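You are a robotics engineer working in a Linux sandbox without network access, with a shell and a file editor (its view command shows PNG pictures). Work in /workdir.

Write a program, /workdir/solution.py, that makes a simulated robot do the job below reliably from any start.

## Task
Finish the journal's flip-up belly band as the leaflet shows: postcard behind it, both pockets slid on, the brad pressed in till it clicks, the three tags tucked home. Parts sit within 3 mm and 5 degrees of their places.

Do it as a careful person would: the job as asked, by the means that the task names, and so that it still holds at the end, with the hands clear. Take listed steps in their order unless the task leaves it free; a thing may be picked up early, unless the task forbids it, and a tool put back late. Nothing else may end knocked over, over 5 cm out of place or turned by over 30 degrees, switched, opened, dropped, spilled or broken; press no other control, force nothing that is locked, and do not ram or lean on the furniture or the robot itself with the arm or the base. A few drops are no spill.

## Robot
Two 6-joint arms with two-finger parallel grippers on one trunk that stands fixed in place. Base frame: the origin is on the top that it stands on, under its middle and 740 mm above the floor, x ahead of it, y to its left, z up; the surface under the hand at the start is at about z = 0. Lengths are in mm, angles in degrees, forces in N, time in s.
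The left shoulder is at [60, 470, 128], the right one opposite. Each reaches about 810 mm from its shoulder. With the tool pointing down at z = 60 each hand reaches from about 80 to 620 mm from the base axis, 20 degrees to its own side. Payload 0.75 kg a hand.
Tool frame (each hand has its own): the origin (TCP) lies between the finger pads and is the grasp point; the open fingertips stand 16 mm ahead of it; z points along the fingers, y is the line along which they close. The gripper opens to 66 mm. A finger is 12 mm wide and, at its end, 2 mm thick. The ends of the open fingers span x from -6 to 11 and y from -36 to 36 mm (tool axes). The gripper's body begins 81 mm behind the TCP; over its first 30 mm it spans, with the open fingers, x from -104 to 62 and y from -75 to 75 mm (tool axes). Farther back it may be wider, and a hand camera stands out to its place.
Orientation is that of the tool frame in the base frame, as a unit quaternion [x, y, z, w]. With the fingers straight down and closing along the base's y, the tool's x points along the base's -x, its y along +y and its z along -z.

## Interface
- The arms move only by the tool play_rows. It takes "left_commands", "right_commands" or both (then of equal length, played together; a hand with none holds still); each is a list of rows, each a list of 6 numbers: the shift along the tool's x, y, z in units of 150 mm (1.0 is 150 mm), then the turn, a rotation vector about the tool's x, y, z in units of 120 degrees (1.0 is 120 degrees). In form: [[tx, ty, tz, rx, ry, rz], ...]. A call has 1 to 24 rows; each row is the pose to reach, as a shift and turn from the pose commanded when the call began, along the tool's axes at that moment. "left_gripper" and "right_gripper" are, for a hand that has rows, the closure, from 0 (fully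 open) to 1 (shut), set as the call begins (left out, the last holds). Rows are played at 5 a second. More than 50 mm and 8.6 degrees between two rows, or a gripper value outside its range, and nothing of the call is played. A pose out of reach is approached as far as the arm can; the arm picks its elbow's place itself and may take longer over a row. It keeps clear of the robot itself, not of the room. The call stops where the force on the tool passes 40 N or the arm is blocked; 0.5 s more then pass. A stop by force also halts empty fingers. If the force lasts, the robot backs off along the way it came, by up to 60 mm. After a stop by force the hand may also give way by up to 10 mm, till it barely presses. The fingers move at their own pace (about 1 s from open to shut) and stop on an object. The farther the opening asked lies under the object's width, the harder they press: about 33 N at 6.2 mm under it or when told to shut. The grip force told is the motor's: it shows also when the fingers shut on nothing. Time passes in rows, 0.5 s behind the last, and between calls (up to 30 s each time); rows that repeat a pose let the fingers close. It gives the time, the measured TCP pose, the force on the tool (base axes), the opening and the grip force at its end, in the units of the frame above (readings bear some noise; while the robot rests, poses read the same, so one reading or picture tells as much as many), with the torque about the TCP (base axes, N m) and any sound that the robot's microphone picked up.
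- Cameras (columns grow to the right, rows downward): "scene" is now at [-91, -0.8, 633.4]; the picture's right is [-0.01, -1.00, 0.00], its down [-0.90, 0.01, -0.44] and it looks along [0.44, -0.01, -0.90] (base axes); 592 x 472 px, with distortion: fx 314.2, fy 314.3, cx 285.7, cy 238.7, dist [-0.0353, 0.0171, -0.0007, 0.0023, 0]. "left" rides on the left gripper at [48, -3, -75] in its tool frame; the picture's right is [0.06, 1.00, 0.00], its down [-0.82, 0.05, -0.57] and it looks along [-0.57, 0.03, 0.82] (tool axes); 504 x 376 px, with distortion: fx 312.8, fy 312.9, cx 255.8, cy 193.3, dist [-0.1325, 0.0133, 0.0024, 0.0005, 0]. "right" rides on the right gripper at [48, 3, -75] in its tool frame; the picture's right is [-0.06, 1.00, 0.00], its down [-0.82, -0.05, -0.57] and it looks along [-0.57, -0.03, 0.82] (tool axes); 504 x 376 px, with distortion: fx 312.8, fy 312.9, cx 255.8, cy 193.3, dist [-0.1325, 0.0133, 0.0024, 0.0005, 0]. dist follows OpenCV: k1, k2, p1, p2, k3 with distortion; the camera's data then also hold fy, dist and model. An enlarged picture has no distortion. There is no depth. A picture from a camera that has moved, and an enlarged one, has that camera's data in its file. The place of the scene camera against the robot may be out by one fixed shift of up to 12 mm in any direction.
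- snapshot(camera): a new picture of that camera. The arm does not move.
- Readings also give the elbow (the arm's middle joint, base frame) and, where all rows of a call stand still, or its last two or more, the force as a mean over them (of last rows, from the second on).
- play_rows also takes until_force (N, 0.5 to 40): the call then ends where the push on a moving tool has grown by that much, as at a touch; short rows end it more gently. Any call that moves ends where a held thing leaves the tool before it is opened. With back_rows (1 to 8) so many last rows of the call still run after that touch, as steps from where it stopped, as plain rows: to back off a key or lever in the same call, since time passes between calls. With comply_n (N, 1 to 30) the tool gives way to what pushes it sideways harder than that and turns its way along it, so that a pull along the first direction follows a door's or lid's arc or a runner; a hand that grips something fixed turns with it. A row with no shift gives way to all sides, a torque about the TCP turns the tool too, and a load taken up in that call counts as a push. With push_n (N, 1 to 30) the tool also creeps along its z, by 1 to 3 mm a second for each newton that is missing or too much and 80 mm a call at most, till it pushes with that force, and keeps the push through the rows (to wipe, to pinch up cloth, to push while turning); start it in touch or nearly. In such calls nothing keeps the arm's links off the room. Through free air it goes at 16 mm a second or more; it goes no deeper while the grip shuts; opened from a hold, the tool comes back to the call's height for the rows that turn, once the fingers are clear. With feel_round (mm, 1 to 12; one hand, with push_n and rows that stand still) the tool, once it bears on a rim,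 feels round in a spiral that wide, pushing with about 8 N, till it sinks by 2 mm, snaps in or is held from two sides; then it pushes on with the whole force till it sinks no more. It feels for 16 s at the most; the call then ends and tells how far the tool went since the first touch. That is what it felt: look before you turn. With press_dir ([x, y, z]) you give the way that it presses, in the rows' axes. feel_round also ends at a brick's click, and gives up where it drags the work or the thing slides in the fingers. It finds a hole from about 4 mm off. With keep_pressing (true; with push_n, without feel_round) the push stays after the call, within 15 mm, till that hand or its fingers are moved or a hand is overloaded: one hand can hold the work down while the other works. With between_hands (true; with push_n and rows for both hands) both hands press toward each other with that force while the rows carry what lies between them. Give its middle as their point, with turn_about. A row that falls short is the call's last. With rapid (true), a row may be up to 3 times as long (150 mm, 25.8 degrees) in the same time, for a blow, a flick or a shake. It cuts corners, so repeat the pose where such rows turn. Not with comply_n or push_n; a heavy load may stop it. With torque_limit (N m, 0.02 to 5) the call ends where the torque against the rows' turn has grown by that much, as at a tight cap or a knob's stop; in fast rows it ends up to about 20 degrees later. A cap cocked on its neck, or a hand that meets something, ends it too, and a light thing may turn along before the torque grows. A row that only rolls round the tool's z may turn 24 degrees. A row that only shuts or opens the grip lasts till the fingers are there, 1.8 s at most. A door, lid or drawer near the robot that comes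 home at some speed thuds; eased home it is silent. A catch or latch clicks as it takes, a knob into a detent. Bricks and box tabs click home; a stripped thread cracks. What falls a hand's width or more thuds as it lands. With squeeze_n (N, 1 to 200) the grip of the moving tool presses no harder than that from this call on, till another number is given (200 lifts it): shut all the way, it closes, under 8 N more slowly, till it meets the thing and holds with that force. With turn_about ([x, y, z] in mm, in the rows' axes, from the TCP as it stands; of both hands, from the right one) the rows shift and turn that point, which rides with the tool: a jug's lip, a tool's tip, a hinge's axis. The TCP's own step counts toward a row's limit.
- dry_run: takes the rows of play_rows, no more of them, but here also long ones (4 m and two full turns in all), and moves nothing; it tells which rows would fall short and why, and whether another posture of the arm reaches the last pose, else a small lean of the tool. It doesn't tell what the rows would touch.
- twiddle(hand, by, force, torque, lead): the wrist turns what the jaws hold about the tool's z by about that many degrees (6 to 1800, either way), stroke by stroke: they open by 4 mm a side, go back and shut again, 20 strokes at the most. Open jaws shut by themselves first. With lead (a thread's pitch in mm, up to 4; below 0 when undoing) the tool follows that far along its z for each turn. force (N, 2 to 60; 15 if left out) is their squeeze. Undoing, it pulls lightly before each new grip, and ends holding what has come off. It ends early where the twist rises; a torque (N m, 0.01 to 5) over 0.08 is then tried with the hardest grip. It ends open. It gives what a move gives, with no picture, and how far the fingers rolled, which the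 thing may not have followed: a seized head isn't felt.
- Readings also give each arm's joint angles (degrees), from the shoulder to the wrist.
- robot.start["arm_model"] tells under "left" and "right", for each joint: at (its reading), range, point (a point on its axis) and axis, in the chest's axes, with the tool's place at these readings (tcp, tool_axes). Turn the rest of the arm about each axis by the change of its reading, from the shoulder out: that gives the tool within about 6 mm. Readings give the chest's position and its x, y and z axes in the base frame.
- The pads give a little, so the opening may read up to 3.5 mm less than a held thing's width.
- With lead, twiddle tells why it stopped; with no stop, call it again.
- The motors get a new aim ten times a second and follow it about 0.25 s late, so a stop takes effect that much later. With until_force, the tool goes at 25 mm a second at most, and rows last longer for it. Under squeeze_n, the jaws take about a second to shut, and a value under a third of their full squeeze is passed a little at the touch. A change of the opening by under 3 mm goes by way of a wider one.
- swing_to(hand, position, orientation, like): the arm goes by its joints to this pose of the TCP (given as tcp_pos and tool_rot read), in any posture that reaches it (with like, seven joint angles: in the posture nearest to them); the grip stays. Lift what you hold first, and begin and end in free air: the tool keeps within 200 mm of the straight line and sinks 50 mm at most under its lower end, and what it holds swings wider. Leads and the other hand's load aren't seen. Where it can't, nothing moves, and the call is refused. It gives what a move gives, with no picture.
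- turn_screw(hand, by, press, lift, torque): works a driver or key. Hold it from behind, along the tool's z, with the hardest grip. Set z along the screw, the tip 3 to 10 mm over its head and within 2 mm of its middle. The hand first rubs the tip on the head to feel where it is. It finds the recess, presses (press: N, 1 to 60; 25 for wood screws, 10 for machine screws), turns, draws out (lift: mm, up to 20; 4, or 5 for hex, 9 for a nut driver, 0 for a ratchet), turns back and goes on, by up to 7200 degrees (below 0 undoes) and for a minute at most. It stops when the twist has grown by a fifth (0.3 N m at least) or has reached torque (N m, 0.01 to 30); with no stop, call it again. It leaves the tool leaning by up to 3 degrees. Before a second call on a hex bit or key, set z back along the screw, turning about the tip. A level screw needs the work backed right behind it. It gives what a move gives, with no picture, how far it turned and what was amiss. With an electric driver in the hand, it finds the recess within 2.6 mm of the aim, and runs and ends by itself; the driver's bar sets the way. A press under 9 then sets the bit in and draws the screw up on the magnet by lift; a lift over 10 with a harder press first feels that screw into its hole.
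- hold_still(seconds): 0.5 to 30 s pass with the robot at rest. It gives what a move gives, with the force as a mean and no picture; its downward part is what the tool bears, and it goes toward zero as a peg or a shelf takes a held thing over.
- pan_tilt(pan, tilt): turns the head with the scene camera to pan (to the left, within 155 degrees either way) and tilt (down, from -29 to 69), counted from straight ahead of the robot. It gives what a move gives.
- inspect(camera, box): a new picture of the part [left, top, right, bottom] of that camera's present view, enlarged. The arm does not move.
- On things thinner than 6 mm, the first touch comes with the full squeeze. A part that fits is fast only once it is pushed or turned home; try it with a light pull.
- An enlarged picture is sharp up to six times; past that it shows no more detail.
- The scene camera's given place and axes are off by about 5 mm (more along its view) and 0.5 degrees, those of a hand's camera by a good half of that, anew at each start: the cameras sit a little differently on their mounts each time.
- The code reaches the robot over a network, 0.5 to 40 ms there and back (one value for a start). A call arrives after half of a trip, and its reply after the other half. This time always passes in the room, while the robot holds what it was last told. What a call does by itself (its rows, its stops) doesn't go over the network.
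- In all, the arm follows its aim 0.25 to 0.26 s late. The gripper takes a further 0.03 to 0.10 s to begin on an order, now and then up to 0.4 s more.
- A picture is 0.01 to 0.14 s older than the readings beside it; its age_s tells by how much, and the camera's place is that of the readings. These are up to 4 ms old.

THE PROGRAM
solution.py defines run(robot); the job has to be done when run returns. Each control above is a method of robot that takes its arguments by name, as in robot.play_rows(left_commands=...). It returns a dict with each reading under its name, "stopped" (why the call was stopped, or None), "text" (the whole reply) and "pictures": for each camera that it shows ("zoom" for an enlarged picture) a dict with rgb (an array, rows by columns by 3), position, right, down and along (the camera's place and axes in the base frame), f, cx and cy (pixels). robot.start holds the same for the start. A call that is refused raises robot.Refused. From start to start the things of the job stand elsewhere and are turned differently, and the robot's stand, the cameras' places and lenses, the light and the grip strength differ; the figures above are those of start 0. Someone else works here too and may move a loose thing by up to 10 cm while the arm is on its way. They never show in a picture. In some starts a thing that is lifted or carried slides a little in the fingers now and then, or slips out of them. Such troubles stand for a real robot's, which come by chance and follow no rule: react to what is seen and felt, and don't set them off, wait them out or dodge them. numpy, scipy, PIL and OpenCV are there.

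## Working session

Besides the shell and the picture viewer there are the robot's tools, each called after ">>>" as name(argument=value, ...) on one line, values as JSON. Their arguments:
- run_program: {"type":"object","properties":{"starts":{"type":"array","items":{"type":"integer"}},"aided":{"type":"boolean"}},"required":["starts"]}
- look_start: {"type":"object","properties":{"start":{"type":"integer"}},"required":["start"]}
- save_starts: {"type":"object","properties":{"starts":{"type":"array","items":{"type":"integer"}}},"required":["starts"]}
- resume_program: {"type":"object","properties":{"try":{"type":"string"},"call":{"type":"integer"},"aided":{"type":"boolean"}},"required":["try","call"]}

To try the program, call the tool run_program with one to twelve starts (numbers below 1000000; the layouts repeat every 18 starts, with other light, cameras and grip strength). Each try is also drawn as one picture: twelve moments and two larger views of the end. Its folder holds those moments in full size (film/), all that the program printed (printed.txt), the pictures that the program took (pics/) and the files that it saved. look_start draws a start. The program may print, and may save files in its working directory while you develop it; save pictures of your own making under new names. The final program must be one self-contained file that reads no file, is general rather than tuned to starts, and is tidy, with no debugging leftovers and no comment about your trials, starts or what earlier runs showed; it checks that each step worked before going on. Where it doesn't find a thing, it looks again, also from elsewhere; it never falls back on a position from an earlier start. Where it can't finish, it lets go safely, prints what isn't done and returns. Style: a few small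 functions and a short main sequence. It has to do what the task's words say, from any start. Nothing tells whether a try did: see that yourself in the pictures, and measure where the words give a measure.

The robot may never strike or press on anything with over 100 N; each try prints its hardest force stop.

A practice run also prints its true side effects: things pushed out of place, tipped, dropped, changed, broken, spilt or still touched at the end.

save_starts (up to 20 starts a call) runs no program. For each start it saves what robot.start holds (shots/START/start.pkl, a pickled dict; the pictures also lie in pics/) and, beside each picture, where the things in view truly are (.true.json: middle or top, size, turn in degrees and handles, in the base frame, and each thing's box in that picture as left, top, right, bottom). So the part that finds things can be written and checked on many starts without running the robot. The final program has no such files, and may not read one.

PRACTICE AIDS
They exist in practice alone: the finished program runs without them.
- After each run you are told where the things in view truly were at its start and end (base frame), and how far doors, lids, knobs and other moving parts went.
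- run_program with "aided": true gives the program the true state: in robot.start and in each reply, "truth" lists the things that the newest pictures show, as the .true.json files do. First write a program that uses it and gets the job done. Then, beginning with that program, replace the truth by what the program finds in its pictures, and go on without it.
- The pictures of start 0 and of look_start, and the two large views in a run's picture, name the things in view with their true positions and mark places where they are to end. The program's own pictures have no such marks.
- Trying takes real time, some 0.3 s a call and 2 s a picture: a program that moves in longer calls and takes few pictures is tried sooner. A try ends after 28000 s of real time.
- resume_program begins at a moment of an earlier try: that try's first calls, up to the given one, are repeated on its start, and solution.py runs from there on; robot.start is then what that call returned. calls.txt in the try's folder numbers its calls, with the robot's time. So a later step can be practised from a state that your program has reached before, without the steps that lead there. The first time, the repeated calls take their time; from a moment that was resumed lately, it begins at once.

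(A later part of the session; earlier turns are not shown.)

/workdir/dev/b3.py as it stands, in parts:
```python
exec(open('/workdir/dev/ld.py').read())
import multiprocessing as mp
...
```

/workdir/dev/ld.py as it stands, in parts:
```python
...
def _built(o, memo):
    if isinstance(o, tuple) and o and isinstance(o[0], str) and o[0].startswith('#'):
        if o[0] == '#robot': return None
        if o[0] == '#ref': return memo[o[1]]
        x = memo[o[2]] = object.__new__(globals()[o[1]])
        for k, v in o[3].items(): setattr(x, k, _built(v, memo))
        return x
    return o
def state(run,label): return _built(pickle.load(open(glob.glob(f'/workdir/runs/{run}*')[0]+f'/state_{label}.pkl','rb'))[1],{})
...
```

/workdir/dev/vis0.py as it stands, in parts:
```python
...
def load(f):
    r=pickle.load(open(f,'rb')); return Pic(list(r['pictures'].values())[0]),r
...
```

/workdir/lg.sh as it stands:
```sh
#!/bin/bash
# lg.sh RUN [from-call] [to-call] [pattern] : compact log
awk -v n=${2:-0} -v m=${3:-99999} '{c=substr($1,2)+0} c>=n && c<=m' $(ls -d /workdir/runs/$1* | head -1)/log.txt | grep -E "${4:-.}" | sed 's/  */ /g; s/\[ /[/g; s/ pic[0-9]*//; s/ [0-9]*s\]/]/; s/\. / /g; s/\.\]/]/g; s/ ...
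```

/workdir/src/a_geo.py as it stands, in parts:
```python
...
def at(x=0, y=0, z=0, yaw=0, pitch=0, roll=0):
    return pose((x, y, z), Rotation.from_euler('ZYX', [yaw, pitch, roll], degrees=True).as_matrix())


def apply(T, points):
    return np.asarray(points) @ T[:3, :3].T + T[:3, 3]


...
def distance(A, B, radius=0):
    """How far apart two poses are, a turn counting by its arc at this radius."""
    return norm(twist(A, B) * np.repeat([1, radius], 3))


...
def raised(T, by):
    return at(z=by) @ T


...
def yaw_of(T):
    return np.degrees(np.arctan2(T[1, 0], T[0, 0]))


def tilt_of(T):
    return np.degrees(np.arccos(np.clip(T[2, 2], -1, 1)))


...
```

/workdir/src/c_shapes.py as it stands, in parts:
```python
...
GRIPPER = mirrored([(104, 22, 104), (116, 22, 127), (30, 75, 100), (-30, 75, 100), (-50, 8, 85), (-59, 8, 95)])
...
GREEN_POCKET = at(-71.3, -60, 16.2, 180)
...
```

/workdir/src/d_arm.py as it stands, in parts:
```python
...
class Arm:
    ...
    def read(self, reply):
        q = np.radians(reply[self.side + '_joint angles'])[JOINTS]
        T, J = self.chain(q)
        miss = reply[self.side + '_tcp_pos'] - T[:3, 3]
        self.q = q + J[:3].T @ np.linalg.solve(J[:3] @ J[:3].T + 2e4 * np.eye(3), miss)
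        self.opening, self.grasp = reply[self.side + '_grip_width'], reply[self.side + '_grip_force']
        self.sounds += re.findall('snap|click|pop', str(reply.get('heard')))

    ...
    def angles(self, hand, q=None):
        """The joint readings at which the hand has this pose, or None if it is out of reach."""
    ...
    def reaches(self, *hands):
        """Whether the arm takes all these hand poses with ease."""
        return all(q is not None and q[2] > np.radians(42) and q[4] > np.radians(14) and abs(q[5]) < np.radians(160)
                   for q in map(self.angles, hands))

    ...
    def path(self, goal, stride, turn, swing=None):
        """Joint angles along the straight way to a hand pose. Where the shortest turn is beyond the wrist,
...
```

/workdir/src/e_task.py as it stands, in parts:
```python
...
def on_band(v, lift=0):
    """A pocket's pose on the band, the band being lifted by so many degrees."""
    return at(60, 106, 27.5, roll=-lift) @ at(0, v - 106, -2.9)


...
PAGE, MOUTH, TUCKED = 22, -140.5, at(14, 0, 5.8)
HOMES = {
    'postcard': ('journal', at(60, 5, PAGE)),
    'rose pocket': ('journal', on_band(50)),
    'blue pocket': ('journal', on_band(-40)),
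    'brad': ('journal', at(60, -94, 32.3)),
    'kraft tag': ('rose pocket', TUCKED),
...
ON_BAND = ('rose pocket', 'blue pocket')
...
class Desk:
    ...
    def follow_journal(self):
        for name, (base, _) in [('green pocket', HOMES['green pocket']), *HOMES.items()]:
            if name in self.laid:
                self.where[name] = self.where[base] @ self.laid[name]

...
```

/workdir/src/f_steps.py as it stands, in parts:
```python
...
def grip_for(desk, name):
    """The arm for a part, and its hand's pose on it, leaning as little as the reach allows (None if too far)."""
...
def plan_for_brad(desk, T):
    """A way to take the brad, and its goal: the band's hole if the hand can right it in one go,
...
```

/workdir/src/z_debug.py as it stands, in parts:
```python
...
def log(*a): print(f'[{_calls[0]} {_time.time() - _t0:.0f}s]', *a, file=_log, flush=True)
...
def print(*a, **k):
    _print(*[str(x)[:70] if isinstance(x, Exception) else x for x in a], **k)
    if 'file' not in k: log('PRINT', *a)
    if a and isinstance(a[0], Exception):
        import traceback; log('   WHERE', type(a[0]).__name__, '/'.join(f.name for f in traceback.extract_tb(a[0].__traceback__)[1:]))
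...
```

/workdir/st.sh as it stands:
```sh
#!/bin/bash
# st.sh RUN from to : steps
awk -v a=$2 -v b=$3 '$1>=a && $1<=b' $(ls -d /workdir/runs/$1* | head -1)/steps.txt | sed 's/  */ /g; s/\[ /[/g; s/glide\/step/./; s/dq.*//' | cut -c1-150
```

```bash
cd /workdir; ./lg.sh 054_start152 0 999 'PRINT|WHERE|CHECK|NOTE|true open|rel ' | head -70; grep NOTE runs/054_start152/log.txt | cut -c1-400 | head
```

```text
[22] CHECKPOINT get_ready
[35] true open journal [212.0, 156.0, 14.0] -61.0 0 [0.0, 28.0]
[36] PRINT the journal has been moved
[36] WHERE Trouble calibrate
[47] CHECKPOINT left
[60] CHECKPOINT right
[91] rel postcard [1.7 1.9 23 -0.1 -0.5 0.4] lay_postcard
[121] CHECKPOINT postcard
[142] true open journal [211.0, 157.0, 14.0] -62.0 0 [0.0, 28.0]
[144] CHECKPOINT band
[173] rel rose pocket [4.9 -196.8 14.1 -0.4 -0.8 0.2] thread_pocket
[175] PRINT the right arm was stopped (out of reach)
[175] WHERE Trouble finish/place_part/thread_pocket/glide/step/_pl/play
[220] rel rose pocket [0.9 -198.3 16.7 0.2 -0.3 0.6] thread_pocket
[222] PRINT the right hand has met something
[222] WHERE Trouble finish/place_part/thread_pocket/glide/step
[263] rel rose pocket [2 -198.2 13.6 -0.1 0.2 -1.8] thread_pocket
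[265] PRINT the right arm was stopped (out of reach)
[265] WHERE Trouble finish/place_part/thread_pocket/glide/step/_pl/play
[309] rel rose pocket [0.8 -198.6 17.4 0.1 -0.3 0.6] thread_pocket
[311] PRINT the right hand has met something
[311] WHERE Trouble finish/place_part/thread_pocket/glide/step
[353] rel rose pocket [2.3 -198.5 16.5 0 -0.5 0.4] thread_pocket
[355] PRINT the right hand has met something
[355] WHERE Trouble finish/place_part/thread_pocket/glide/step
[395] rel rose pocket [1.9 -198.4 16.3 -0.2 -0.6 0.2] thread_pocket
[397] PRINT the right arm was stopped (out of reach)
[397] WHERE Trouble finish/place_part/thread_pocket/glide/step/_pl/play
[412] CHECKPOINT rose
[412] PRINT Not done: rose pocket, blue pocket, brad, kraft tag, striped tag, dotted tag
[412] PRINT END fern 0.5,0.2,0,0; rose -; blue -; brass -; kraft -; striped -; dotted - calls 412
```

View /workdir/runs/054_start152/film.png

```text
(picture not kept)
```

```bash
cd /workdir; ./st.sh 054_start152 166 180; ./st.sh 054_start152 216 224; sed -n '172,178p' runs/054_start152/calls.txt | cut -c1-600; grep TRUTH0 runs/054_start152/log.txt | cut -c1-900
```

```text
166 r . at [339.5 -140.3 22.6 1.5 -29.7 0.2] w 57.6 g 11 F [0. -1.2 -2.3] err [0.7 -0.1 -0.7] 
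167 r . at [338.4 -141. 25.7 1.8 -29.5 -0. ] w 57.6 g 11 F [-0.4 0.2 -2.8] err [-0.4 -0.7 -1.6] 
168 r lift/move at [338.7 -141.5 37.4 1.5 -29.5 -0. ] w 57.6 g 11 F [1.1 -1.2 -2.8]
170 r hop/move at [112.2 38.4 39.5 27.8 -30.2 -1.1] w 57.6 g 11 F [4.7 -4.8 0.6]
171 r hop/move at [111.8 39.2 39.7 27.8 -30.5 -0.6] w 57.6 g 11 F [4.6 4.4 -1.8]
174 r . at [112.4 40. 36.7 28. -30.5 -0.6] w 57.6 g 10 F [0.9 -1.6 7.2] err [1.8 -0.4 1.3] 
177 r clear_hands/move at [111.9 38.3 39.5 28.3 -30.1 -1.2] w 57.6 g 11 F [1.7 -0.2 -3.8]
178 r hop/move at [334. -137.7 42.8 1. -29.1 1.6] w 57.6 g 11 F [2.2 4.2 -0.7]
179 r hop/move at [334.7 -138.3 27.9 0.7 -29.2 1.8] w 57.6 g 11 F [-0.8 -0.1 0.8]
217 r hop/move at [109.4 41. 43.6 27.9 -30.6 -0.5] w 58.0 g 11 F [1.7 -2.3 1. ]
218 r hop/move at [108.6 42.1 42.8 28.2 -30.8 -0.2] w 58.0 g 11 F [2.1 -2.1 9.4]
221 r . at [109.4 43.4 43.6 28.4 -31.4 -0.2] w 58.0 g 11 F [0.8 -1.4 11.1] err [1. 1.1 4.6] 
222 r . at [109. 44.7 42.6 28.4 -31.3 0.4] w 58.0 g 11 F [0.8 -3.2 15.4] err [0.7 2.3 7.4] 
224 r clear_hands/move at [108.3 43.6 56.6 28.5 -31.4 -0. ] w 58.0 g 11 F [0.7 0.4 -2.2]
172 189.3 s inspect
173 189.4 s inspect
174 190.4 s play_rows
175 191.2 s play_rows
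176 191.2 s inspect
177 192.1 s play_rows
178 196.3 s play_rows
[0 0s] TRUTH0 {'open journal': ([247.0, 94.0, 14.0], -61.0), 'fern postcard': ([181.0, -182.0, 20.0], -88.0), 'rose pocket': ([341.0, -146.0, 20.0], -88.0), 'blue pocket': ([262.0, -149.0, 20.0], -88.0), 'kraft button tag': ([359.0, -250.0, 20.0], -88.0), 'striped button tag': ([301.0, -253.0, 20.0], -88.0), 'dotted button tag': ([243.0, -255.0, 20.0], -88.0), 'brass brad': ([173.0, -282.0, 20.0], -88.0), 'belly band': ([378.0, 98.0, 132.0], 0), 'ephemera board': ([264.0, -209.0, 10.0], -88.0), 'belly band leaflet': ([525.0, 260.0, 133.0], -90.0)}
```

View /workdir/runs/054_start152/film/10.png

```text
The path /workdir/runs/054_start152/film/10.png does not exist. Please provide a valid path.
```

```bash
cd /workdir; ls runs/054_start152/film; python - <<'E'
import pickle,sys
sys.path.insert(0,'dev')
E
cat dev/ld.py; cat src/c_shapes.py; ls shots | head -50
```

```text
00_0s.png
01_19s.png
02_52s.png
03_76s.png
04_99s.png
05_124s.png
06_156s.png
07_199s.png
08_250s.png
09_310s.png
10_382s.png
11_445s.png
exec(open('/workdir/dev/t.py').read())
for f in ('d_arm','e_task','f_steps'): exec(open(f'/workdir/src/{f}.py').read())
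def _built(o, memo):
    if isinstance(o, tuple) and o and isinstance(o[0], str) and o[0].startswith('#'):
        if o[0] == '#robot': return None
        if o[0] == '#ref': return memo[o[1]]
        x = memo[o[2]] = object.__new__(globals()[o[1]])
        for k, v in o[3].items(): setattr(x, k, _built(v, memo))
        return x
    return o
def state(run,label): return _built(pickle.load(open(glob.glob(f'/workdir/runs/{run}*')[0]+f'/state_{label}.pkl','rb'))[1],{})
def views(f):
    d=pickle.load(open(f,'rb')); ps=[]
    for x in d['pics']:
        p=Picture(x,x['camera']); p.rgb=x['rgb']; m=np.unpackbits(x['mask'])[:p.log.size//3].reshape(p.log.shape[:2])>0; p.log[m]=np.nan; ps.append(p)
    return ps,d['spots']


# ---------------------------------------------------------------- the things' outlines

# Colour keys: weights of log red, green and blue that are higher on a thing than around it.
YELLOW, MAGENTA, BLUE, GREEN = (.5, .5, -1), (.5, -1.2, .7), (-1, 0, 1), (-1, 1, 0)
KRAFT, PALE, BRIGHT, DARK = (.4, .3, -1), (-.2, -.1, .7), (.15, .15, .15), (-.15, -.15, -.15)
BRASS, CREAM, WINE = (.3, .45, -.95), (-1.2, 1.2, .5), (.5, -1.3, .6)


def outline(corners, top, thickness, key, step=4):
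    """Edge pieces of a counter-clockwise polygon; each row: both ends, the thickness, the colour key."""
    rows = []
    for a, b in zip(corners, np.roll(corners, -1, axis=0)):
        cuts = np.linspace(a, b, int(norm(b - a) / step) + 2)
        rows += [np.r_[p, top, q, top, thickness, key] for p, q in zip(cuts, cuts[1:])]
    return np.array(rows)


def box(x0, x1, y0, y1):
    return np.array([(x0, y0), (x1, y0), (x1, y1), (x0, y1)])


def circle(x, y, radius, n=20):
    angles = np.linspace(0, 2 * np.pi, n, endpoint=False)
    return np.c_[np.cos(angles), np.sin(angles)] * radius * (1 + 3.3 / n ** 2) + (x, y)


def mirrored(half):
    return np.array(half + [(x, -y, *z) for x, y, *z in half[::-1]], float)


def placed(shape, T):
    return np.c_[apply(T, shape[:, :3]), apply(T, shape[:, 3:6]), shape[:, 6:]]


def card(corners, key, button_x, button_key, thickness=1.6):
    return np.vstack([outline(corners, 1.6, thickness, key), outline(circle(button_x, 0, 7.4), 10.6, 9, button_key)])


def pocket(key):
    body, lip = outline(box(-29, 19, -28, 28), 10, 10, KRAFT), outline(box(19, 29, -28, 28), 5.8, 5.8, KRAFT)
    walls = np.vstack([body, lip])
    return np.vstack([outline(box(-28.5, 18.5, -27.5, 27.5), 10, 0, key, 3),
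                      walls[(walls[:, 0] != 19) | (walls[:, 3] != 19)]])


def fingertips(half_opening):
    """The outline of both fingertips in the hand's frame, as the hand's camera sees them."""
    one = np.array([(-6.9, 5.8, 10), (-4.9, 1.6, 0), (-4.9, -0.2, 0), (5.1, -0.2, 0), (7.9, 0.6, 10)])
    rows = []
    for corners in (one + (0, half_opening, 0), ((one + (0, half_opening, 0)) * (1, -1, 1))[::-1]):
        for a, b in zip(corners, corners[1:]):
            cuts = np.linspace(a, b, 5)
            rows += [np.r_[p, q, 0, DARK] for p, q in zip(cuts, cuts[1:])]
    return np.array(rows)


def rings(*sizes):
    return np.array([(x, y, z) for radius, z in sizes for x, y in circle(0, 0, radius, 24)])


# The brad's frame: the middle of its head, z away from the pin.
HEAD, PIN = rings((7.94, -4), (7.94, 4), (5, 7)), rings((1.2, -14), (2, -13), (2, -10), (2, -7), (2, -4))


def brad(eye):
    """The brad's outline as seen from a point in its own frame."""
    across = np.linalg.svd(eye[None])[2][1:]
    across[0] *= np.sign(np.cross(*across) @ eye * eye[2])

    def flat(points):
        return np.float32(points @ across.T / (1 - points @ eye / (eye @ eye))[..., None])
    rows = []
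    for part, other, step in ((HEAD, PIN, 2.5), (PIN, HEAD, 1.2)):
        corners, cover = part[cv2.convexHull(flat(part), returnPoints=False).ravel()], cv2.convexHull(flat(other))
        for a, b in zip(corners, np.roll(corners, -1, axis=0)):
            cuts = np.linspace(a, b, int(norm(b - a) / step) + 2)
            rows += [np.r_[p, q, 0, BRASS] for p, q in zip(cuts, cuts[1:]) if norm(flat(p) - flat(q)) > 0.6
                     and cv2.pointPolygonTest(cover, flat((p + q) / 2).tolist(), False) < 0]
    return np.array(rows)


def body(shape, T):
    """Points whose hull is about the space that a shape takes up."""
    if shape is brad:
        return apply(T, np.vstack([HEAD, PIN]))
    return apply(T, np.vstack([shape[:, :3], shape[:, :3] - shape[:, 6:7] * (0, 0, 1)]))


FINGER = np.array([[(-5, 0, 0), (5, 0, 0), (-5, 2, 0), (-20, 33, 75), (26, 5, 75), (26, 60, 60)],
                   [(-22, 3, 60), (-23.5, 20, 60), (-23.5, 60, 60), (-20, 33, 75), (26, 5, 75), (26, 60, 60)]])
GRIPPER = mirrored([(104, 22, 104), (116, 22, 127), (30, 75, 100), (-30, 75, 100), (-50, 8, 85), (-59, 8, 95)])
TAG = mirrored([(37.85, 11.4), (27.9, 21.35), (-34.9, 21.35), (-37.85, 18.4)])
SHAPES = {
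    'postcard': card(box(-52, 52, -35, 35), YELLOW, -42, DARK),
    'rose pocket': pocket(MAGENTA),
    'blue pocket': pocket(BLUE),
    'kraft tag': card(TAG, YELLOW, 28, PALE),
    'striped tag': card(TAG * 0.995, CREAM, 28, (-.9, .6, 0), 0),
    'dotted tag': card(TAG, WINE, 28, YELLOW),
    'brad': brad,
    'board': outline(box(-105, 105, -125, 125), 8, 0, BRIGHT, 8),
    'journal': np.vstack([outline(box(3.55, 116.5, -114, 114), 22, 0, PALE, 6),
                          outline(box(-116.5, -3.55, -114, 114), 22, 0, BRIGHT, 6),
                          outline(box(-89.8, -42.8, -87.5, -32.5), 26.2, 0, GREEN)]),
}
GREEN_POCKET = at(-71.3, -60, 16.2, 180)
SHAPES['green pocket'] = placed(SHAPES['journal'], inv(GREEN_POCKET))
LID = np.c_[box(-29, 19, -28, 28), [10] * 4]
BAND = placed(outline(mirrored([(112, 6), (100.5, 13.8), (-106, 13.8)]), 28.3, 1.6, YELLOW), at(60, yaw=-90))
0
1
10
11
12
13
14
15
16
17
2
21
25
27
28
3
32
34
4
43
5
52
6
61
7
70
8
9
```

View /workdir/runs/054_start152/film/10_382s.png

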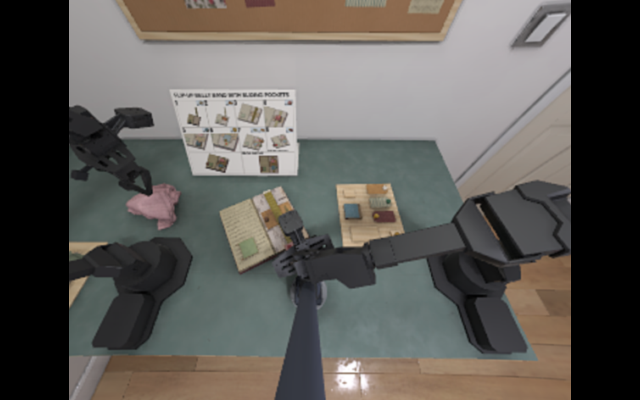

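```bash
cd /workdir; cat > dev/thr.py <<'E'
exec(open('/workdir/dev/ld.py').read())
import os,re
# for each run: threading pose, lean, min distance of gripper corners to the trunk axis, and outcome
for d in sorted(glob.glob('/workdir/runs/05[0-9]_*'))+sorted(glob.glob('/workdir/runs/04[0-9]_*')):
    if not os.path.exists(d+'/state_band.pkl'): continue
    try: desk=_built(pickle.load(open(d+'/state_band.pkl','rb'))[1],{})
    except Exception as e: continue
    J=desk.where['journal']; out=[]
    try:
        for name in ON_BAND:
            arm,g=grip_for(desk,name)
            if g is None: out.append('None'); continue
            h=J@on_band(MOUTH-10)@g
            c=apply(h,GRIPPER); r=norm(c[:,:2],axis=1)
            q=arm.angles(h)
            wrist=apply(h,(0,0,216))
            out.append(f"lean {tilt_of(g):.0f} rmin {r.min():.0f} wrist {wrist.round()} r {norm(wrist[:2]):.0f}")
    except Exception as e: out.append(repr(e))
    p=open(d+'/printed.txt').read()
    print(os.path.basename(d), J[:2,3].round(), round(yaw_of(J)), out[0], 'FAIL' if 'Not done' in p else '')
E
python dev/thr.py
```

```text
050_start110 [251.  71.] -106 lean 0 rmin 41 wrist [ 90.  56. 242.] r 106 
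050_start111 [275.  77.] -86 lean 0 rmin 70 wrist [129.   5. 242.] r 129 
050_start112 [252.  82.] -94 lean 0 rmin 47 wrist [ 98.  31. 242.] r 103 FAIL
050_start114 [250.  77.] -100 lean 0 rmin 56 wrist [ 92.  43. 242.] r 102 FAIL
050_start115 [246.  66.] -96 lean 0 rmin 36 wrist [ 90.  20. 242.] r 93 FAIL
050_start118 [248.  72.] -98 lean 0 rmin 46 wrist [ 91.  34. 242.] r 97 FAIL
050_start12 [288.  81.] -93 lean 0 rmin 79 wrist [135.  29. 242.] r 138 FAIL
050_start121 [231.  94.] -82 lean 0 rmin 32 wrist [ 90.  15. 242.] r 91 
050_start122 [250.  83.] -102 lean 0 rmin 47 wrist [ 90.  55. 242.] r 106 
050_start123 [275.  90.] -78 lean 10 rmin 67 wrist [104.  -9. 239.] r 105 
050_start8 [251.  97.] -61 lean 10 rmin 72 wrist [114. -46. 239.] r 123 FAIL
052_start126 [282.  85.] -102 lean 0 rmin 78 wrist [122.  58. 242.] r 135 
052_start130 [250.  80.] -93 lean 0 rmin 43 wrist [ 96.  28. 242.] r 100 
052_start131 [252.  74.] -98 lean 0 rmin 49 wrist [ 95.  34. 242.] r 101 
052_start132 [256.  71.] -99 lean 0 rmin 54 wrist [ 98.  36. 242.] r 104 
052_start133 [249.  69.] -95 lean 0 rmin 40 wrist [ 93.  24. 241.] r 96 FAIL
052_start134 [245.  94.] -62 lean 10 rmin 65 wrist [108. -48. 239.] r 118 
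052_start135 [275. 103.] -98 lean 10 rmin 61 wrist [ 81.  69. 239.] r 106 FAIL
052_start136 [252.  67.] -99 lean 0 rmin 47 wrist [ 94.  31. 242.] r 99 
052_start137 [243.  50.] -85 lean 0 rmin 43 wrist [ 98. -22. 242.] r 100 
052_start138 [282.  74.] -93 lean 0 rmin 71 wrist [128.  22. 242.] r 130 
052_start142 [259.  67.] -106 lean 0 rmin 49 wrist [ 97.  51. 242.] r 110 
052_start143 [271.  69.] -85 lean 0 rmin 67 wrist [127.  -4. 242.] r 127 
053_start124 [258.  57.] -106 lean 0 rmin 54 wrist [ 97.  40. 242.] r 105 
053_start127 [245.  73.] -91 lean 0 rmin 35 wrist [ 94.  14. 242.] r 95 
053_start128 [255.  71.] -107 lean 0 rmin 43 wrist [ 93.  57. 243.] r 109 
053_start129 [283.  82.] -85 lean 0 rmin 80 wrist [138.   9. 242.] r 139 
053_start130 [250.  80.] -93 lean 0 rmin 43 wrist [ 96.  28. 242.] r 100 
053_start131 [253.  73.] -98 lean 0 rmin 49 wrist [ 96.  34. 242.] r 101 
053_start133 [251.  70.] -95 lean 0 rmin 41 wrist [ 95.  23. 242.] r 98 
053_start134 [245.  94.] -62 lean 10 rmin 65 wrist [108. -48. 239.] r 118 
053_start135 [254.  49.] -98 lean 0 rmin 38 wrist [ 97.   9. 242.] r 97 
053_start139 [236. 100.] -83 lean 0 rmin 37 wrist [ 94.  22. 242.] r 96 FAIL
053_start140 [257.  81.] -102 lean 0 rmin 53 wrist [ 97.  55. 242.] r 111 
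053_start141 [282.  83.] -78 lean 10 rmin 75 wrist [111. -15. 239.] r 112 
054_start124 [273.  95.] -103 lean 0 rmin 66 wrist [112.  72. 242.] r 133 
054_start128 [255.  69.] -107 lean 0 rmin 44 wrist [ 94.  56. 242.] r 109 
054_start131 [253.  74.] -98 lean 0 rmin 50 wrist [ 96.  34. 242.] r 102 
054_start139 [235. 100.] -83 lean 0 rmin 36 wrist [ 93.  22. 243.] r 96 
054_start144 [287.  84.] -102 lean 0 rmin 83 wrist [128.  57. 242.] r 140 
054_start147 [286.  78.] -85 lean 0 rmin 81 wrist [140.   6. 242.] r 141 
054_start149 [253.  77.] -98 lean 0 rmin 52 wrist [ 95.  38. 242.] r 103 
054_start151 [252.  61.] -95 lean 0 rmin 39 wrist [ 97.  15. 242.] r 98 
054_start152 [212. 163.] -62 lean 30 rmin 15 wrist [ 10. -10. 213.] r 15 FAIL
054_start154 [252.  80.] -98 lean 0 rmin 55 wrist [ 95.  42. 242.] r 103 
054_start156 [286.  77.] -93 lean 0 rmin 76 wrist [133.  25. 242.] r 135 
054_start161 [274.  67.] -84 lean 0 rmin 71 wrist [130.  -8. 242.] r 130 
040_start1 [241.  71.] -91 lean 0 rmin 31 wrist [ 89.  14. 242.] r 91 FAIL
040_start4 [249.  94.] -93 lean 0 rmin 52 wrist [ 95.  43. 242.] r 104 FAIL
041_start0 [275.  85.] -102 lean 0 rmin 72 wrist [116.  57. 242.] r 129 
041_start1 [245.  71.] -91 lean 0 rmin 35 wrist [ 94.  14. 242.] r 95 
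041_start16 [262.  99.] -102 lean 0 rmin 57 wrist [102.  71. 242.] r 125 FAIL
041_start5 [249.  72.] -99 lean 0 rmin 48 wrist [ 91.  35. 242.] r 97 
041_start7 [246.  72.] -95 lean 0 rmin 39 wrist [ 90.  26. 242.] r 94 FAIL
041_start9 [248.  53.] -97 lean 0 rmin 34 wrist [ 91.  12. 242.] r 92 
046_start1 [243.  71.] -91 lean 0 rmin 33 wrist [ 92.  13. 242.] r 93 FAIL
046_start16 [254.  69.] -106 lean 0 rmin 44 wrist [ 92.  54. 242.] r 107 FAIL
046_start3 [273.  83.] -85 lean 0 rmin 70 wrist [129.  10. 242.] r 129 FAIL
046_start7 [248.  67.] -96 lean 0 rmin 39 wrist [ 93.  23. 242.] r 95 FAIL
049_start16 [253.  69.] -106 lean 0 rmin 43 wrist [ 91.  53. 242.] r 106 FAIL
049_start2 [252.  60.] -107 lean 0 rmin 44 wrist [ 91.  46. 242.] r 102 
```

```bash
cd /workdir; python - <<'E'
import glob,re,os,ast,numpy as np
n=0
for d in sorted(glob.glob('runs/0[3-9]*')):
    if not os.path.exists(d+'/log.txt'): continue
    L=open(d+'/log.txt').read().split('\n')
    t=[l for l in L if 'TRUTH0' in l]
    if not t or 'open journal' not in t[0]: continue
    n+=1
    T=ast.literal_eval(t[0].split('TRUTH0 ')[1]); last={k:np.array(v[0]) for k,v in T.items()}
    for l in L:
        m=re.match(r'\[(\d+) \d+s\]\s+true ([a-z ]+) (\[.*?\]) (\S+)',l)
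        if m and m[2] in last:
            p=np.array(ast.literal_eval(m[3])); dd=p-last[m[2]]
            if np.linalg.norm(dd[:2])>25 and int(m[1])<75 and m[2]!='belly band' or m[2] in('open journal','ephemera board') and np.linalg.norm(dd[:2])>62: print(d[5:],m[1],m[2],last[m[2]][:2],'->',p[:2],dd[:2],T[m[2]][1],m[4])
            last[m[2]]=p
print(n)
E
```

```text
041_start16 66 open journal [225.  76.] -> [262. 140.] [37. 64.] -106.0 -102.0
041_start16 74 open journal [262. 140.] -> [255.  99.] [ -7. -41.] -106.0 -102.0
041_start5 62 open journal [219.  80.] -> [249.  74.] [30. -6.] -98.0 -99.0
041_start7 62 open journal [223.  71.] -> [249.  68.] [26. -3.] -95.0 -95.0
046_start7 68 open journal [223.  71.] -> [248.  64.] [25. -7.] -95.0 -95.0
049_start2 56 open journal [214.  77.] -> [255.  63.] [ 41. -14.] -106.0 -107.0
050_start110 57 open journal [214.  77.] -> [249.  63.] [ 35. -14.] -106.0 -107.0
050_start118 70 open journal [217.  77.] -> [247.  72.] [30. -5.] -98.0 -98.0
052_start131 61 open journal [219.  80.] -> [252.  73.] [33. -7.] -98.0 -98.0
052_start133 61 open journal [223.  71.] -> [256.  65.] [33. -6.] -95.0 -95.0
052_start135 50 open journal [237.  58.] -> [279. 130.] [42. 72.] -97.0 -97.0
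052_start136 61 open journal [217.  77.] -> [257.  66.] [ 40. -11.] -98.0 -99.0
052_start142 66 open journal [225.  76.] -> [262.  64.] [ 37. -12.] -106.0 -106.0
053_start124 60 open journal [225.  76.] -> [255.  65.] [ 30. -11.] -106.0 -106.0
053_start128 65 open journal [214.  77.] -> [253.  62.] [ 39. -15.] -106.0 -107.0
053_start131 60 open journal [219.  80.] -> [252.  73.] [33. -7.] -98.0 -98.0
053_start133 62 open journal [223.  71.] -> [252.  65.] [29. -6.] -95.0 -95.0
053_start140 63 open journal [219.  95.] -> [259.  81.] [ 40. -14.] -102.0 -103.0
054_start124 60 open journal [225.  76.] -> [280. 161.] [55. 85.] -106.0 -104.0
054_start124 68 open journal [280. 161.] -> [270. 102.] [-10. -59.] -106.0 -103.0
054_start128 61 open journal [214.  77.] -> [253.  60.] [ 39. -17.] -106.0 -107.0
054_start131 59 open journal [219.  80.] -> [253.  73.] [34. -7.] -98.0 -98.0
054_start149 62 open journal [219.  80.] -> [254.  72.] [35. -8.] -98.0 -98.0
054_start152 35 open journal [247.  94.] -> [212. 156.] [-35.  62.] -61.0 -61.0
054_start154 62 open journal [217.  77.] -> [245.  70.] [28. -7.] -98.0 -98.0
63
```

```bash
cd /workdir; cat runs/054_start124/printed.txt; ./lg.sh 054_start124 0 9999 'PRINT|WHERE|CHECK|true open|true belly' | head -60
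```

```text
the right arm was stopped (stopped in row 17 (right hand): the held th
The belly band is finished.
END fern -0.7,0.5,0,-1; rose 0.3,-0.2,0,0; blue -0.3,-0.6,0,-1; brass -0.3,0.0,0,0; kraft 0.9,-0.9,0,0; striped -1.0,-0.6,0,-1; dotted -0.7,1.2,0,-2 calls 793
[22] CHECKPOINT get_ready
[37] CHECKPOINT left
[51] CHECKPOINT right
[60] true open journal [280.0, 161.0, 14.0] -104.0 0 [0.0, 28.0]
[60] true belly band leaflet [517.0, 261.0, 133.0] -87.0 0 [0.0, 265.0]
[60] true belly band [384.0, 75.0, 131.0] 99.2
[68] true open journal [270.0, 102.0, 14.0] -103.0 0 [0.0, 28.0]
[75] true belly band [391.0, 12.0, 127.0] 109.4
[123] CHECKPOINT postcard
[142] true belly band [255.0, 44.0, 28.0] -0.0
[144] CHECKPOINT band
[193] true belly band [255.0, 44.0, 28.0] 0.1
[196] true belly band [255.0, 44.0, 31.0] 1.7
[199] true belly band [255.0, 44.0, 30.0] 1.6
[202] true belly band [255.0, 44.0, 30.0] 1.5
[205] true belly band [255.0, 44.0, 31.0] 1.6
[206] true belly band [255.0, 44.0, 31.0] 1.7
[212] true belly band [255.0, 44.0, 28.0] -0.0
[226] CHECKPOINT rose
[249] PRINT the right arm was stopped (stopped in row 17 (right hand): the held th
[249] WHERE Trouble finish/place_part/thread_pocket/_ca/carry/hop/move/_pl/play
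[324] true belly band [255.0, 44.0, 28.0] 0.1
[330] true belly band [255.0, 44.0, 28.0] 0.2
[333] true open journal [270.0, 103.0, 14.0] -104.0 0 [0.0, 28.0]
[333] true belly band [255.0, 45.0, 29.0] 0.8
[336] true belly band [255.0, 45.0, 30.0] 1.6
[337] true belly band [255.0, 45.0, 30.0] 1.5
[340] true belly band [255.0, 45.0, 28.0] 0.1
[347] true belly band [255.0, 45.0, 28.0] -0.0
[356] CHECKPOINT blue
[367] CHECKPOINT postcard2
[377] CHECKPOINT rose2
[493] CHECKPOINT brad
[494] true open journal [270.0, 103.0, 14.0] -103.0 0 [0.0, 28.0]
[568] CHECKPOINT kraft
[635] true belly band [255.0, 45.0, 28.0] 0.1
[647] true belly band [255.0, 45.0, 28.0] -0.0
[654] CHECKPOINT striped
[760] CHECKPOINT dotted
[771] CHECKPOINT postcard22
[781] CHECKPOINT kraft2
[791] CHECKPOINT striped2
[793] CHECKPOINT brad2
[793] PRINT The belly band is finished.
[793] PRINT END fern -0.7,0.5,0,-1; rose 0.3,-0.2,0,0; blue -0.3,-0.6,0,-1; brass -0.3,0.0,0,0; kraft 0.9,-0.9,0,0; striped -1.0,-
```

```bash
cd /workdir; ./st.sh 054_start124 50 76;  ./lg.sh 054_start124 48 76; grep TRUTH0 runs/054_start124/log.txt | cut -c1-900; ./st.sh 041_start16 55 76; ./st.sh 052_start135 36 60
```

```text
54 l hop/move at [95.7 107.9 98.3 -15.8 -0.1 0.4] w 66.2 g 0 F [-0.9 3.5 -0.6]
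55 l hop/move at [95.8 106.5 15.1 -15.7 -0.3 -0. ] w 66.2 g 0 F [0. -0.6 2.6]
56 l make_room/move at [140.9 91.4 15.8 -15.5 0.2 -0.1] w 66.1 g 0 F [-5.8 4.7 3.6]
57 l make_room/move at [132.5 93.1 17.3 -15.4 0. -0.2] w 66.2 g 0 F [0.9 -3.9 -2.1]
58 l park/move at [131.7 94.2 74. -15.4 0.1 -0.1] w 66.2 g 0 F [-0.4 0.9 -2.9]
59 l park/move at [188.1 401.7 247. -29.9 -0.2 -0.6] w 66.2 g 0 F [0.8 -0.7 -2.5]
62 l hop/move at [313.7 289.2 97.4 -103.4 -0.3 -0.5] w 66.2 g 0 F [-3.4 2.5 -0.8]
63 l hop/move at [314.6 286.8 13.7 -103.2 -0.6 -0.2] w 66.2 g 0 F [0.8 -1.2 1.8]
64 l make_room/move at [298.9 215.6 16. -103.2 0.2 0.1] w 66.2 g 0 F [-1.7 10. 5.3]
65 l make_room/move at [301.5 222.6 17.4 -103.4 -0.1 0.2] w 66.2 g 0 F [2.5 -3. -1.7]
66 l park/move at [299.8 222.9 74.5 -103.5 -0.3 0.1] w 66.2 g 0 F [-0.4 0.8 -2. ]
67 l park/move at [188.5 400.7 248.1 -30. -0.2 -0.4] w 66.2 g 0 F [-0.4 -0.9 -2.2]
73 r hop/move at [180.7 -165.7 72.8 93.3 -14.7 -0.2] w 65.9 g 0 F [-1.8 -3.6 0.2]
74 r hop/move at [181.1 -163.5 67.8 93.4 -15. -0.2] w 65.9 g 0 F [0. -0.5 1.8]
76 r take/move at [180.4 -155.2 37.3 93.2 -14. -0.1] w 65.9 g 0 F [-0.8 0.6 2.3]
[48] fit23 sight_journal sup 0.89 at [227.6 70.1 -0.1 -105.8 0.4 -0.1] d [-0.8 0.8 -0.2 0.5 0 -4.1]
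[48] fit24 sight_journal sup 0.89 at [227.6 70.1 -0.1 -105.8 0.4 -0.1] d [0 -0 0 0 -0 0]
[51] fit25 refit_thick sup 0.96 at [228.3 69.3 0.1 -105.7 0 0 ] d [-0 0 0.1 0 -0 -0 ]
[51] CHECKPOINT right
[53] fit26 refit_thick sup 0.97 at [228.3 69.3 0.1 -105.7 -0 -0 ] d [-0 -0 0.1 0 0 0 ]
[60] true open journal [280.0, 161.0, 14.0] -104.0 0 [0.0, 28.0]
[60] true belly band leaflet [517.0, 261.0, 133.0] -87.0 0 [0.0, 265.0]
[60] true belly band [384.0, 75.0, 131.0] 99.2
[61] fit27 refit_thick sup 0.94 at [282.9 154.2 0.3 -103.5 0 -0.1] d [-2.4 -4.7 0.3 0 0.1 -1.8]
[68] true open journal [270.0, 102.0, 14.0] -103.0 0 [0.0, 28.0]
[69] fit28 refit_thick sup 0.96 at [272.6 95.3 0.1 -103.3 -0 -0 ] d [-2.2 -1.9 0.1 -0 0 0.2]
[71] fit29 look_for postcard sup 0.98 at [181.8 -192.7 13.8 -86.7 0.1 0 ] d [0.2 -0.2 -0.6 -0.1 -0.1 -0 ]
[72] fit30 band_is_down sup 0.06 at [274 94.5 0.1 -102.9 -0 -0 ] d [1.4 -0.8 -0 0 0 0.4]
[75] true belly band [391.0, 12.0, 127.0] 109.4
[75] fit31 observe postcard sup 0.94 at [181.8 -192.2 14.6 -86.5 -1 0 ] d [-0 0.5 0.8 -1.1 -0.1 0.2]
[0 0s] TRUTH0 {'open journal': ([225.0, 76.0, 14.0], -106.0), 'fern postcard': ([178.0, -186.0, 20.0], -87.0), 'rose pocket': ([338.0, -147.0, 20.0], -87.0), 'blue pocket': ([258.0, -151.0, 20.0], -87.0), 'kraft button tag': ([358.0, -251.0, 20.0], -87.0), 'striped button tag': ([300.0, -254.0, 20.0], -87.0), 'dotted button tag': ([244.0, -256.0, 20.0], -84.0), 'brass brad': ([220.0, -297.0, 19.0], -138.0), 'belly band': ([322.0, -13.0, 132.0], 0), 'ephemera board': ([262.0, -211.0, 10.0], -87.0), 'belly band leaflet': ([514.0, 260.0, 133.0], -87.0)}
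55 r park/move at [187.8 -426.2 250.6 30.3 -0.5 0.3] w 66.1 g 0 F [1. 0.7 -2.9]
60 l hop/move at [100.6 114.3 98.4 -16. -0.3 0.4] w 66.2 g 0 F [0.1 4.4 -0.6]
61 l hop/move at [100.8 112.2 15.7 -16.2 -0.3 0.2] w 66.2 g 0 F [-0.7 -1.4 2. ]
62 l make_room/move at [134. 101.2 17.2 -15.5 -0. -0.4] w 66.2 g 0 F [-7.7 6.6 8.3]
63 l make_room/move at [125.3 102.6 17.6 -15.3 -0.5 -0.3] w 66.2 g 0 F [0.2 -5. -1.1]
64 l park/move at [126. 102.4 74.2 -15.4 -0.8 0. ] w 66.2 g 0 F [0.8 0.5 -3.1]
65 l park/move at [190.4 401.9 248.6 -30.1 0.1 -0.7] w 66.2 g 0 F [0.6 -0.2 -1.3]
68 l hop/move at [296.3 273.9 99.3 -102.1 -0.4 -0.3] w 66.2 g 0 F [-2.9 2.7 -0.8]
69 l hop/move at [298. 271.5 14.9 -102. -0.8 -0.2] w 66.2 g 0 F [0.2 -1.2 1.4]
70 l make_room/move at [288.4 219.3 16.8 -101.9 -0.2 0.1] w 66.2 g 0 F [-3.1 9. 6.2]
71 l make_room/move at [290.8 227.5 17.7 -102. -0.3 0.1] w 66.2 g 0 F [3.9 -3.3 -0.9]
72 l park/move at [288.4 227.4 73.7 -102.2 -0.6 -0.3] w 66.2 g 0 F [-1.1 0.7 -1.7]
73 l park/move at [189.9 399.1 248. -30.1 0.2 -0.8] w 66.2 g 0 F [-0.6 0.1 -3.2]
38 r calibrate/move at [157.2 3.3 148.6 37.3 -0. -0.5] w 65.8 g 0 F [-1.3 -6.1 -1.5]
39 r . at [156.4 3.7 150.4 37.4 -0.3 -0.3] w 65.8 g 0 F [1.5 6.2 1.2] err [1.5 -0.2 0.4] 
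43 r calibrate/move at [191.3 -30.8 108.9 82.6 -14.8 -0.5] w 65.8 g 0 F [1.5 5. -0.3]
44 r . at [191.4 -31.7 109.2 82.8 -14.8 -0.5] w 65.8 g 0 F [1.2 4.4 -0.4] err [0.6 -0.6 -0.8] 
46 r calibrate/move at [127.2 6.9 89.6 -7.3 -0.4 -0. ] w 65.8 g 0 F [-0.4 -6.4 -0.6]
47 r . at [127. 7.2 89.7 -7.4 -0.4 0. ] w 65.8 g 0 F [-0.7 -5.8 -2. ] err [1.8 -0.5 -0.3] 
49 r park/move at [187.8 -430.4 249.2 30. -0.2 0.6] w 65.8 g 0 F [0.4 0.4 -2.3]
52 r calibrate/move at [233.9 39. 109.7 82.4 -14.6 -0.3] w 65.8 g 0 F [-1.4 -6.2 -1.5]
53 r . at [233.7 39.7 110.3 82.4 -14.7 -0.3] w 65.8 g 0 F [-1.6 -3.2 -0.8] err [-0.3 -0.7 0. ] 
57 r calibrate/move at [169.4 79.3 91. -7.4 -0.3 -0. ] w 65.8 g 0 F [-1.6 -8.8 -2.1]
58 r . at [168.4 79. 91.7 -7.6 -0. -0.1] w 65.8 g 0 F [0.1 2.9 -0.8] err [-0.1 -0.4 1.3] 
```

View /workdir/runs/054_start124/film.png

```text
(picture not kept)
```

```bash
cd /workdir; cp -r src src_bak7; cat > dev/room.py <<'E'
exec(open('/workdir/dev/ld.py').read())
import sys
desk=state('054_start152','right')
brad0=at(173,-282,23.3)
def lacks(J):
    reach = norm(apply(J, (60, 50, 0))[:2] - desk.right.points[0, :2])
    too_far = max(apply(J, (60, -100, 0))[1] - 75, 1.4 * (reach - 605))
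    too_near = 90 - apply(J, (60, -182 if reach > 565 else -150, 0))[0]
    return too_far,too_near
for yaw in (-107,-92,-78,-61):
  for x in (160,200,240,280,320,360):
    row=[]
    for y in (50,90,130,170):
        J=J0=at(x,y,0,yaw); msg=''; n=0
        for _ in range(5):
            f,nr=lacks(J)
            if f<=0 and nr<=0: break
            h,w=(0,f+12) if f>0 else (90,nr+8); n+=1
            s=J@at(yaw=h)@at(-138,0,14)
            if not desk.left.reaches(s,s@at(23+w),raised(s,86)): msg+=' Lreach'
            J=J@at(yaw=h)@at(w)@at(yaw=-h)
        desk.where['journal']=J; desk.follow_journal(); desk.laid={'green pocket':GREEN_POCKET}
        leans=[]
        for name in ('postcard','rose pocket','blue pocket','kraft tag','striped tag','dotted tag'):
            save=dict(desk.where)
            if name.endswith('tag'):
                for p in ON_BAND: desk.where[p]=J@HOMES[p][1]
            arm,g=grip_for(desk,name); desk.where=save
            leans.append('X' if g is None else str(round(tilt_of(g)/10)))
            if g is not None and name in ON_BAND:
                w=apply(J@on_band(MOUTH-10)@g,(0,0,216))
                if w[0]<80: msg+=f' wrist{w[0]:.0f}'
        pts=[apply(J @ at(52, 106, 27.5, roll=-a), (0, -110, 0)) for a in range(120, 45, -12)]
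        if not any(desk.right.reaches(*[at(*p,h,-55) for p in pts]) for h in (90,80,70)): msg+=' arc'
        try:
            a,B,g,goal=plan_for_brad(desk,brad0)
            if tilt_of(goal)>45: msg+=' brad'
        except Trouble: msg+=' brad!'
        row.append(f"({x},{y}) n{n} d{distance(J,J0):.0f} ->{J[0,3]:.0f},{J[1,3]:.0f} {''.join(leans)}{msg}")
    print(yaw,' | '.join(row),flush=True)
E
time python dev/room.py
```

```text
-107 (160,50) n1 d99 ->255,21 20000X | (160,90) n1 d99 ->255,61 20000X | (160,130) n2 d117 ->254,61 20000X | (160,170) n2 d145 ->254,59 20000X
-107 (200,50) n1 d59 ->256,33 20000X | (200,90) n1 d59 ->256,73 20000X | (200,130) n2 d80 ->256,72 20000X | (200,170) n2 d114 ->255,71 20000X
-107 (240,50) n1 d19 ->258,44 20000X | (240,90) n1 d19 ->258,84 20000X | (240,130) n2 d49 ->258,84 20000X | (240,170) n2 d89 ->257,82 20000X
-107 (280,50) n0 d0 ->280,50 20000X | (280,90) n0 d0 ->280,90 20000X | (280,130) n1 d39 ->269,93 20000X | (280,170) n1 d79 ->257,95 20000X
-107 (320,50) n0 d0 ->320,50 20000X | (320,90) n0 d0 ->320,90 20000X | (320,130) n1 d39 ->309,93 20000X | (320,170) n1 d79 ->297,95 20000X
-107 (360,50) n0 d0 ->360,50 20000X | (360,90) n0 d0 ->360,90 22000X | (360,130) n1 d39 ->349,93 22000X | (360,170) n1 d85 ->335,89 21000X
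-92 (160,50) n1 d90 ->250,47 20000X | (160,90) n1 d90 ->250,87 20000X | (160,130) n2 d122 ->282,126 22000X wrist56 | (160,170) n3 d134 ->282,115 21000X
-92 (200,50) n1 d50 ->250,48 20000X | (200,90) n1 d50 ->250,88 20000X | (200,130) n1 d82 ->282,127 22000X wrist56 | (200,170) n3 d98 ->282,117 22000X wrist56
-92 (240,50) n1 d10 ->250,50 20000X | (240,90) n1 d10 ->250,90 20000X | (240,130) n1 d42 ->282,129 22000X wrist56 | (240,170) n2 d67 ->282,118 22000X wrist56
-92 (280,50) n0 d0 ->280,50 20000X | (280,90) n0 d0 ->280,90 20000X | (280,130) n0 d0 ->280,130 22000X wrist54 | (280,170) n1 d57 ->278,113 21000X
-92 (320,50) n0 d0 ->320,50 20000X | (320,90) n0 d0 ->320,90 21000X | (320,130) n1 d33 ->319,97 22000X | (320,170) n1 d82 ->317,88 21000X
-92 (360,50) n0 d0 ->360,50 21000X | (360,90) n1 d16 ->359,74 22000X | (360,130) n1 d62 ->358,68 21000X | (360,170) n1 d110 ->356,60 21000X
-78 (160,50) n1 d72 ->231,65 20000X | (160,90) n2 d105 ->263,112 21000X | (160,130) n2 d114 ->271,105 21000X | (160,170) n3 d133 ->274,102 21000X
-78 (200,50) n1 d32 ->232,57 20000X | (200,90) n2 d64 ->263,103 21000X | (200,130) n2 d74 ->270,107 21000X | (200,170) n3 d94 ->270,107 21000X
-78 (240,50) n0 d0 ->240,50 20000X | (240,90) n1 d24 ->263,95 21000X | (240,130) n2 d36 ->269,108 21000X | (240,170) n2 d61 ->263,114 22000X wrist56
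-78 (280,50) n0 d0 ->280,50 20000X | (280,90) n0 d0 ->280,90 21000X | (280,130) n1 d32 ->287,99 21000X | (280,170) n1 d82 ->297,90 21000X
-78 (320,50) n0 d0 ->320,50 21000X | (320,90) n0 d0 ->320,90 22010X | (320,130) n1 d59 ->332,73 21010X | (320,170) n1 d108 ->342,65 21010X
-78 (360,50) n0 d0 ->360,50 21010X | (360,90) n1 d42 ->369,49 22010X | (360,130) n1 d88 ->378,44 22010X | (360,170) n1 d136 ->388,37 22010X
-61 (160,50) n1 d40 ->195,69 20000X | (160,90) n3 d77 ->236,103 21010X | (160,130) n2 d99 ->254,100 22010X | (160,170) n3 d109 ->245,102 21010X
-61 (200,50) n0 d0 ->200,50 20000X | (200,90) n1 d28 ->225,104 21010X | (200,130) n3 d46 ->237,103 21010X | (200,170) n1 d72 ->235,107 21010X
-61 (240,50) n0 d0 ->240,50 20000X | (240,90) n0 d0 ->240,90 21000X | (240,130) n1 d40 ->259,95 21010X | (240,170) n2 d109 ->293,75 21010X
-61 (280,50) n0 d0 ->280,50 21000X | (280,90) n1 d15 ->287,77 21010X | (280,130) n2 d82 ->320,59 21010X | (280,170) n3 d158 ->357,31 21010X
-61 (320,50) n0 d0 ->320,50 21010X | (320,90) n2 d59 ->348,39 21010X | (320,130) n3 d139 ->388,8 21010X | (320,170) n4 d233 ->433,-34 22010X
-61 (360,50) n2 d42 ->380,13 21010X | (360,90) n3 d127 ->421,-21 22010X | (360,130) n5 d250 ->481,-89 22020X Lreach arc | (360,170) n5 d371 ->540,-155 X2020X Lreach Lreach Lreach arc
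real	3m15.406s
user	3m15.360s
sys	0m0.168s
```

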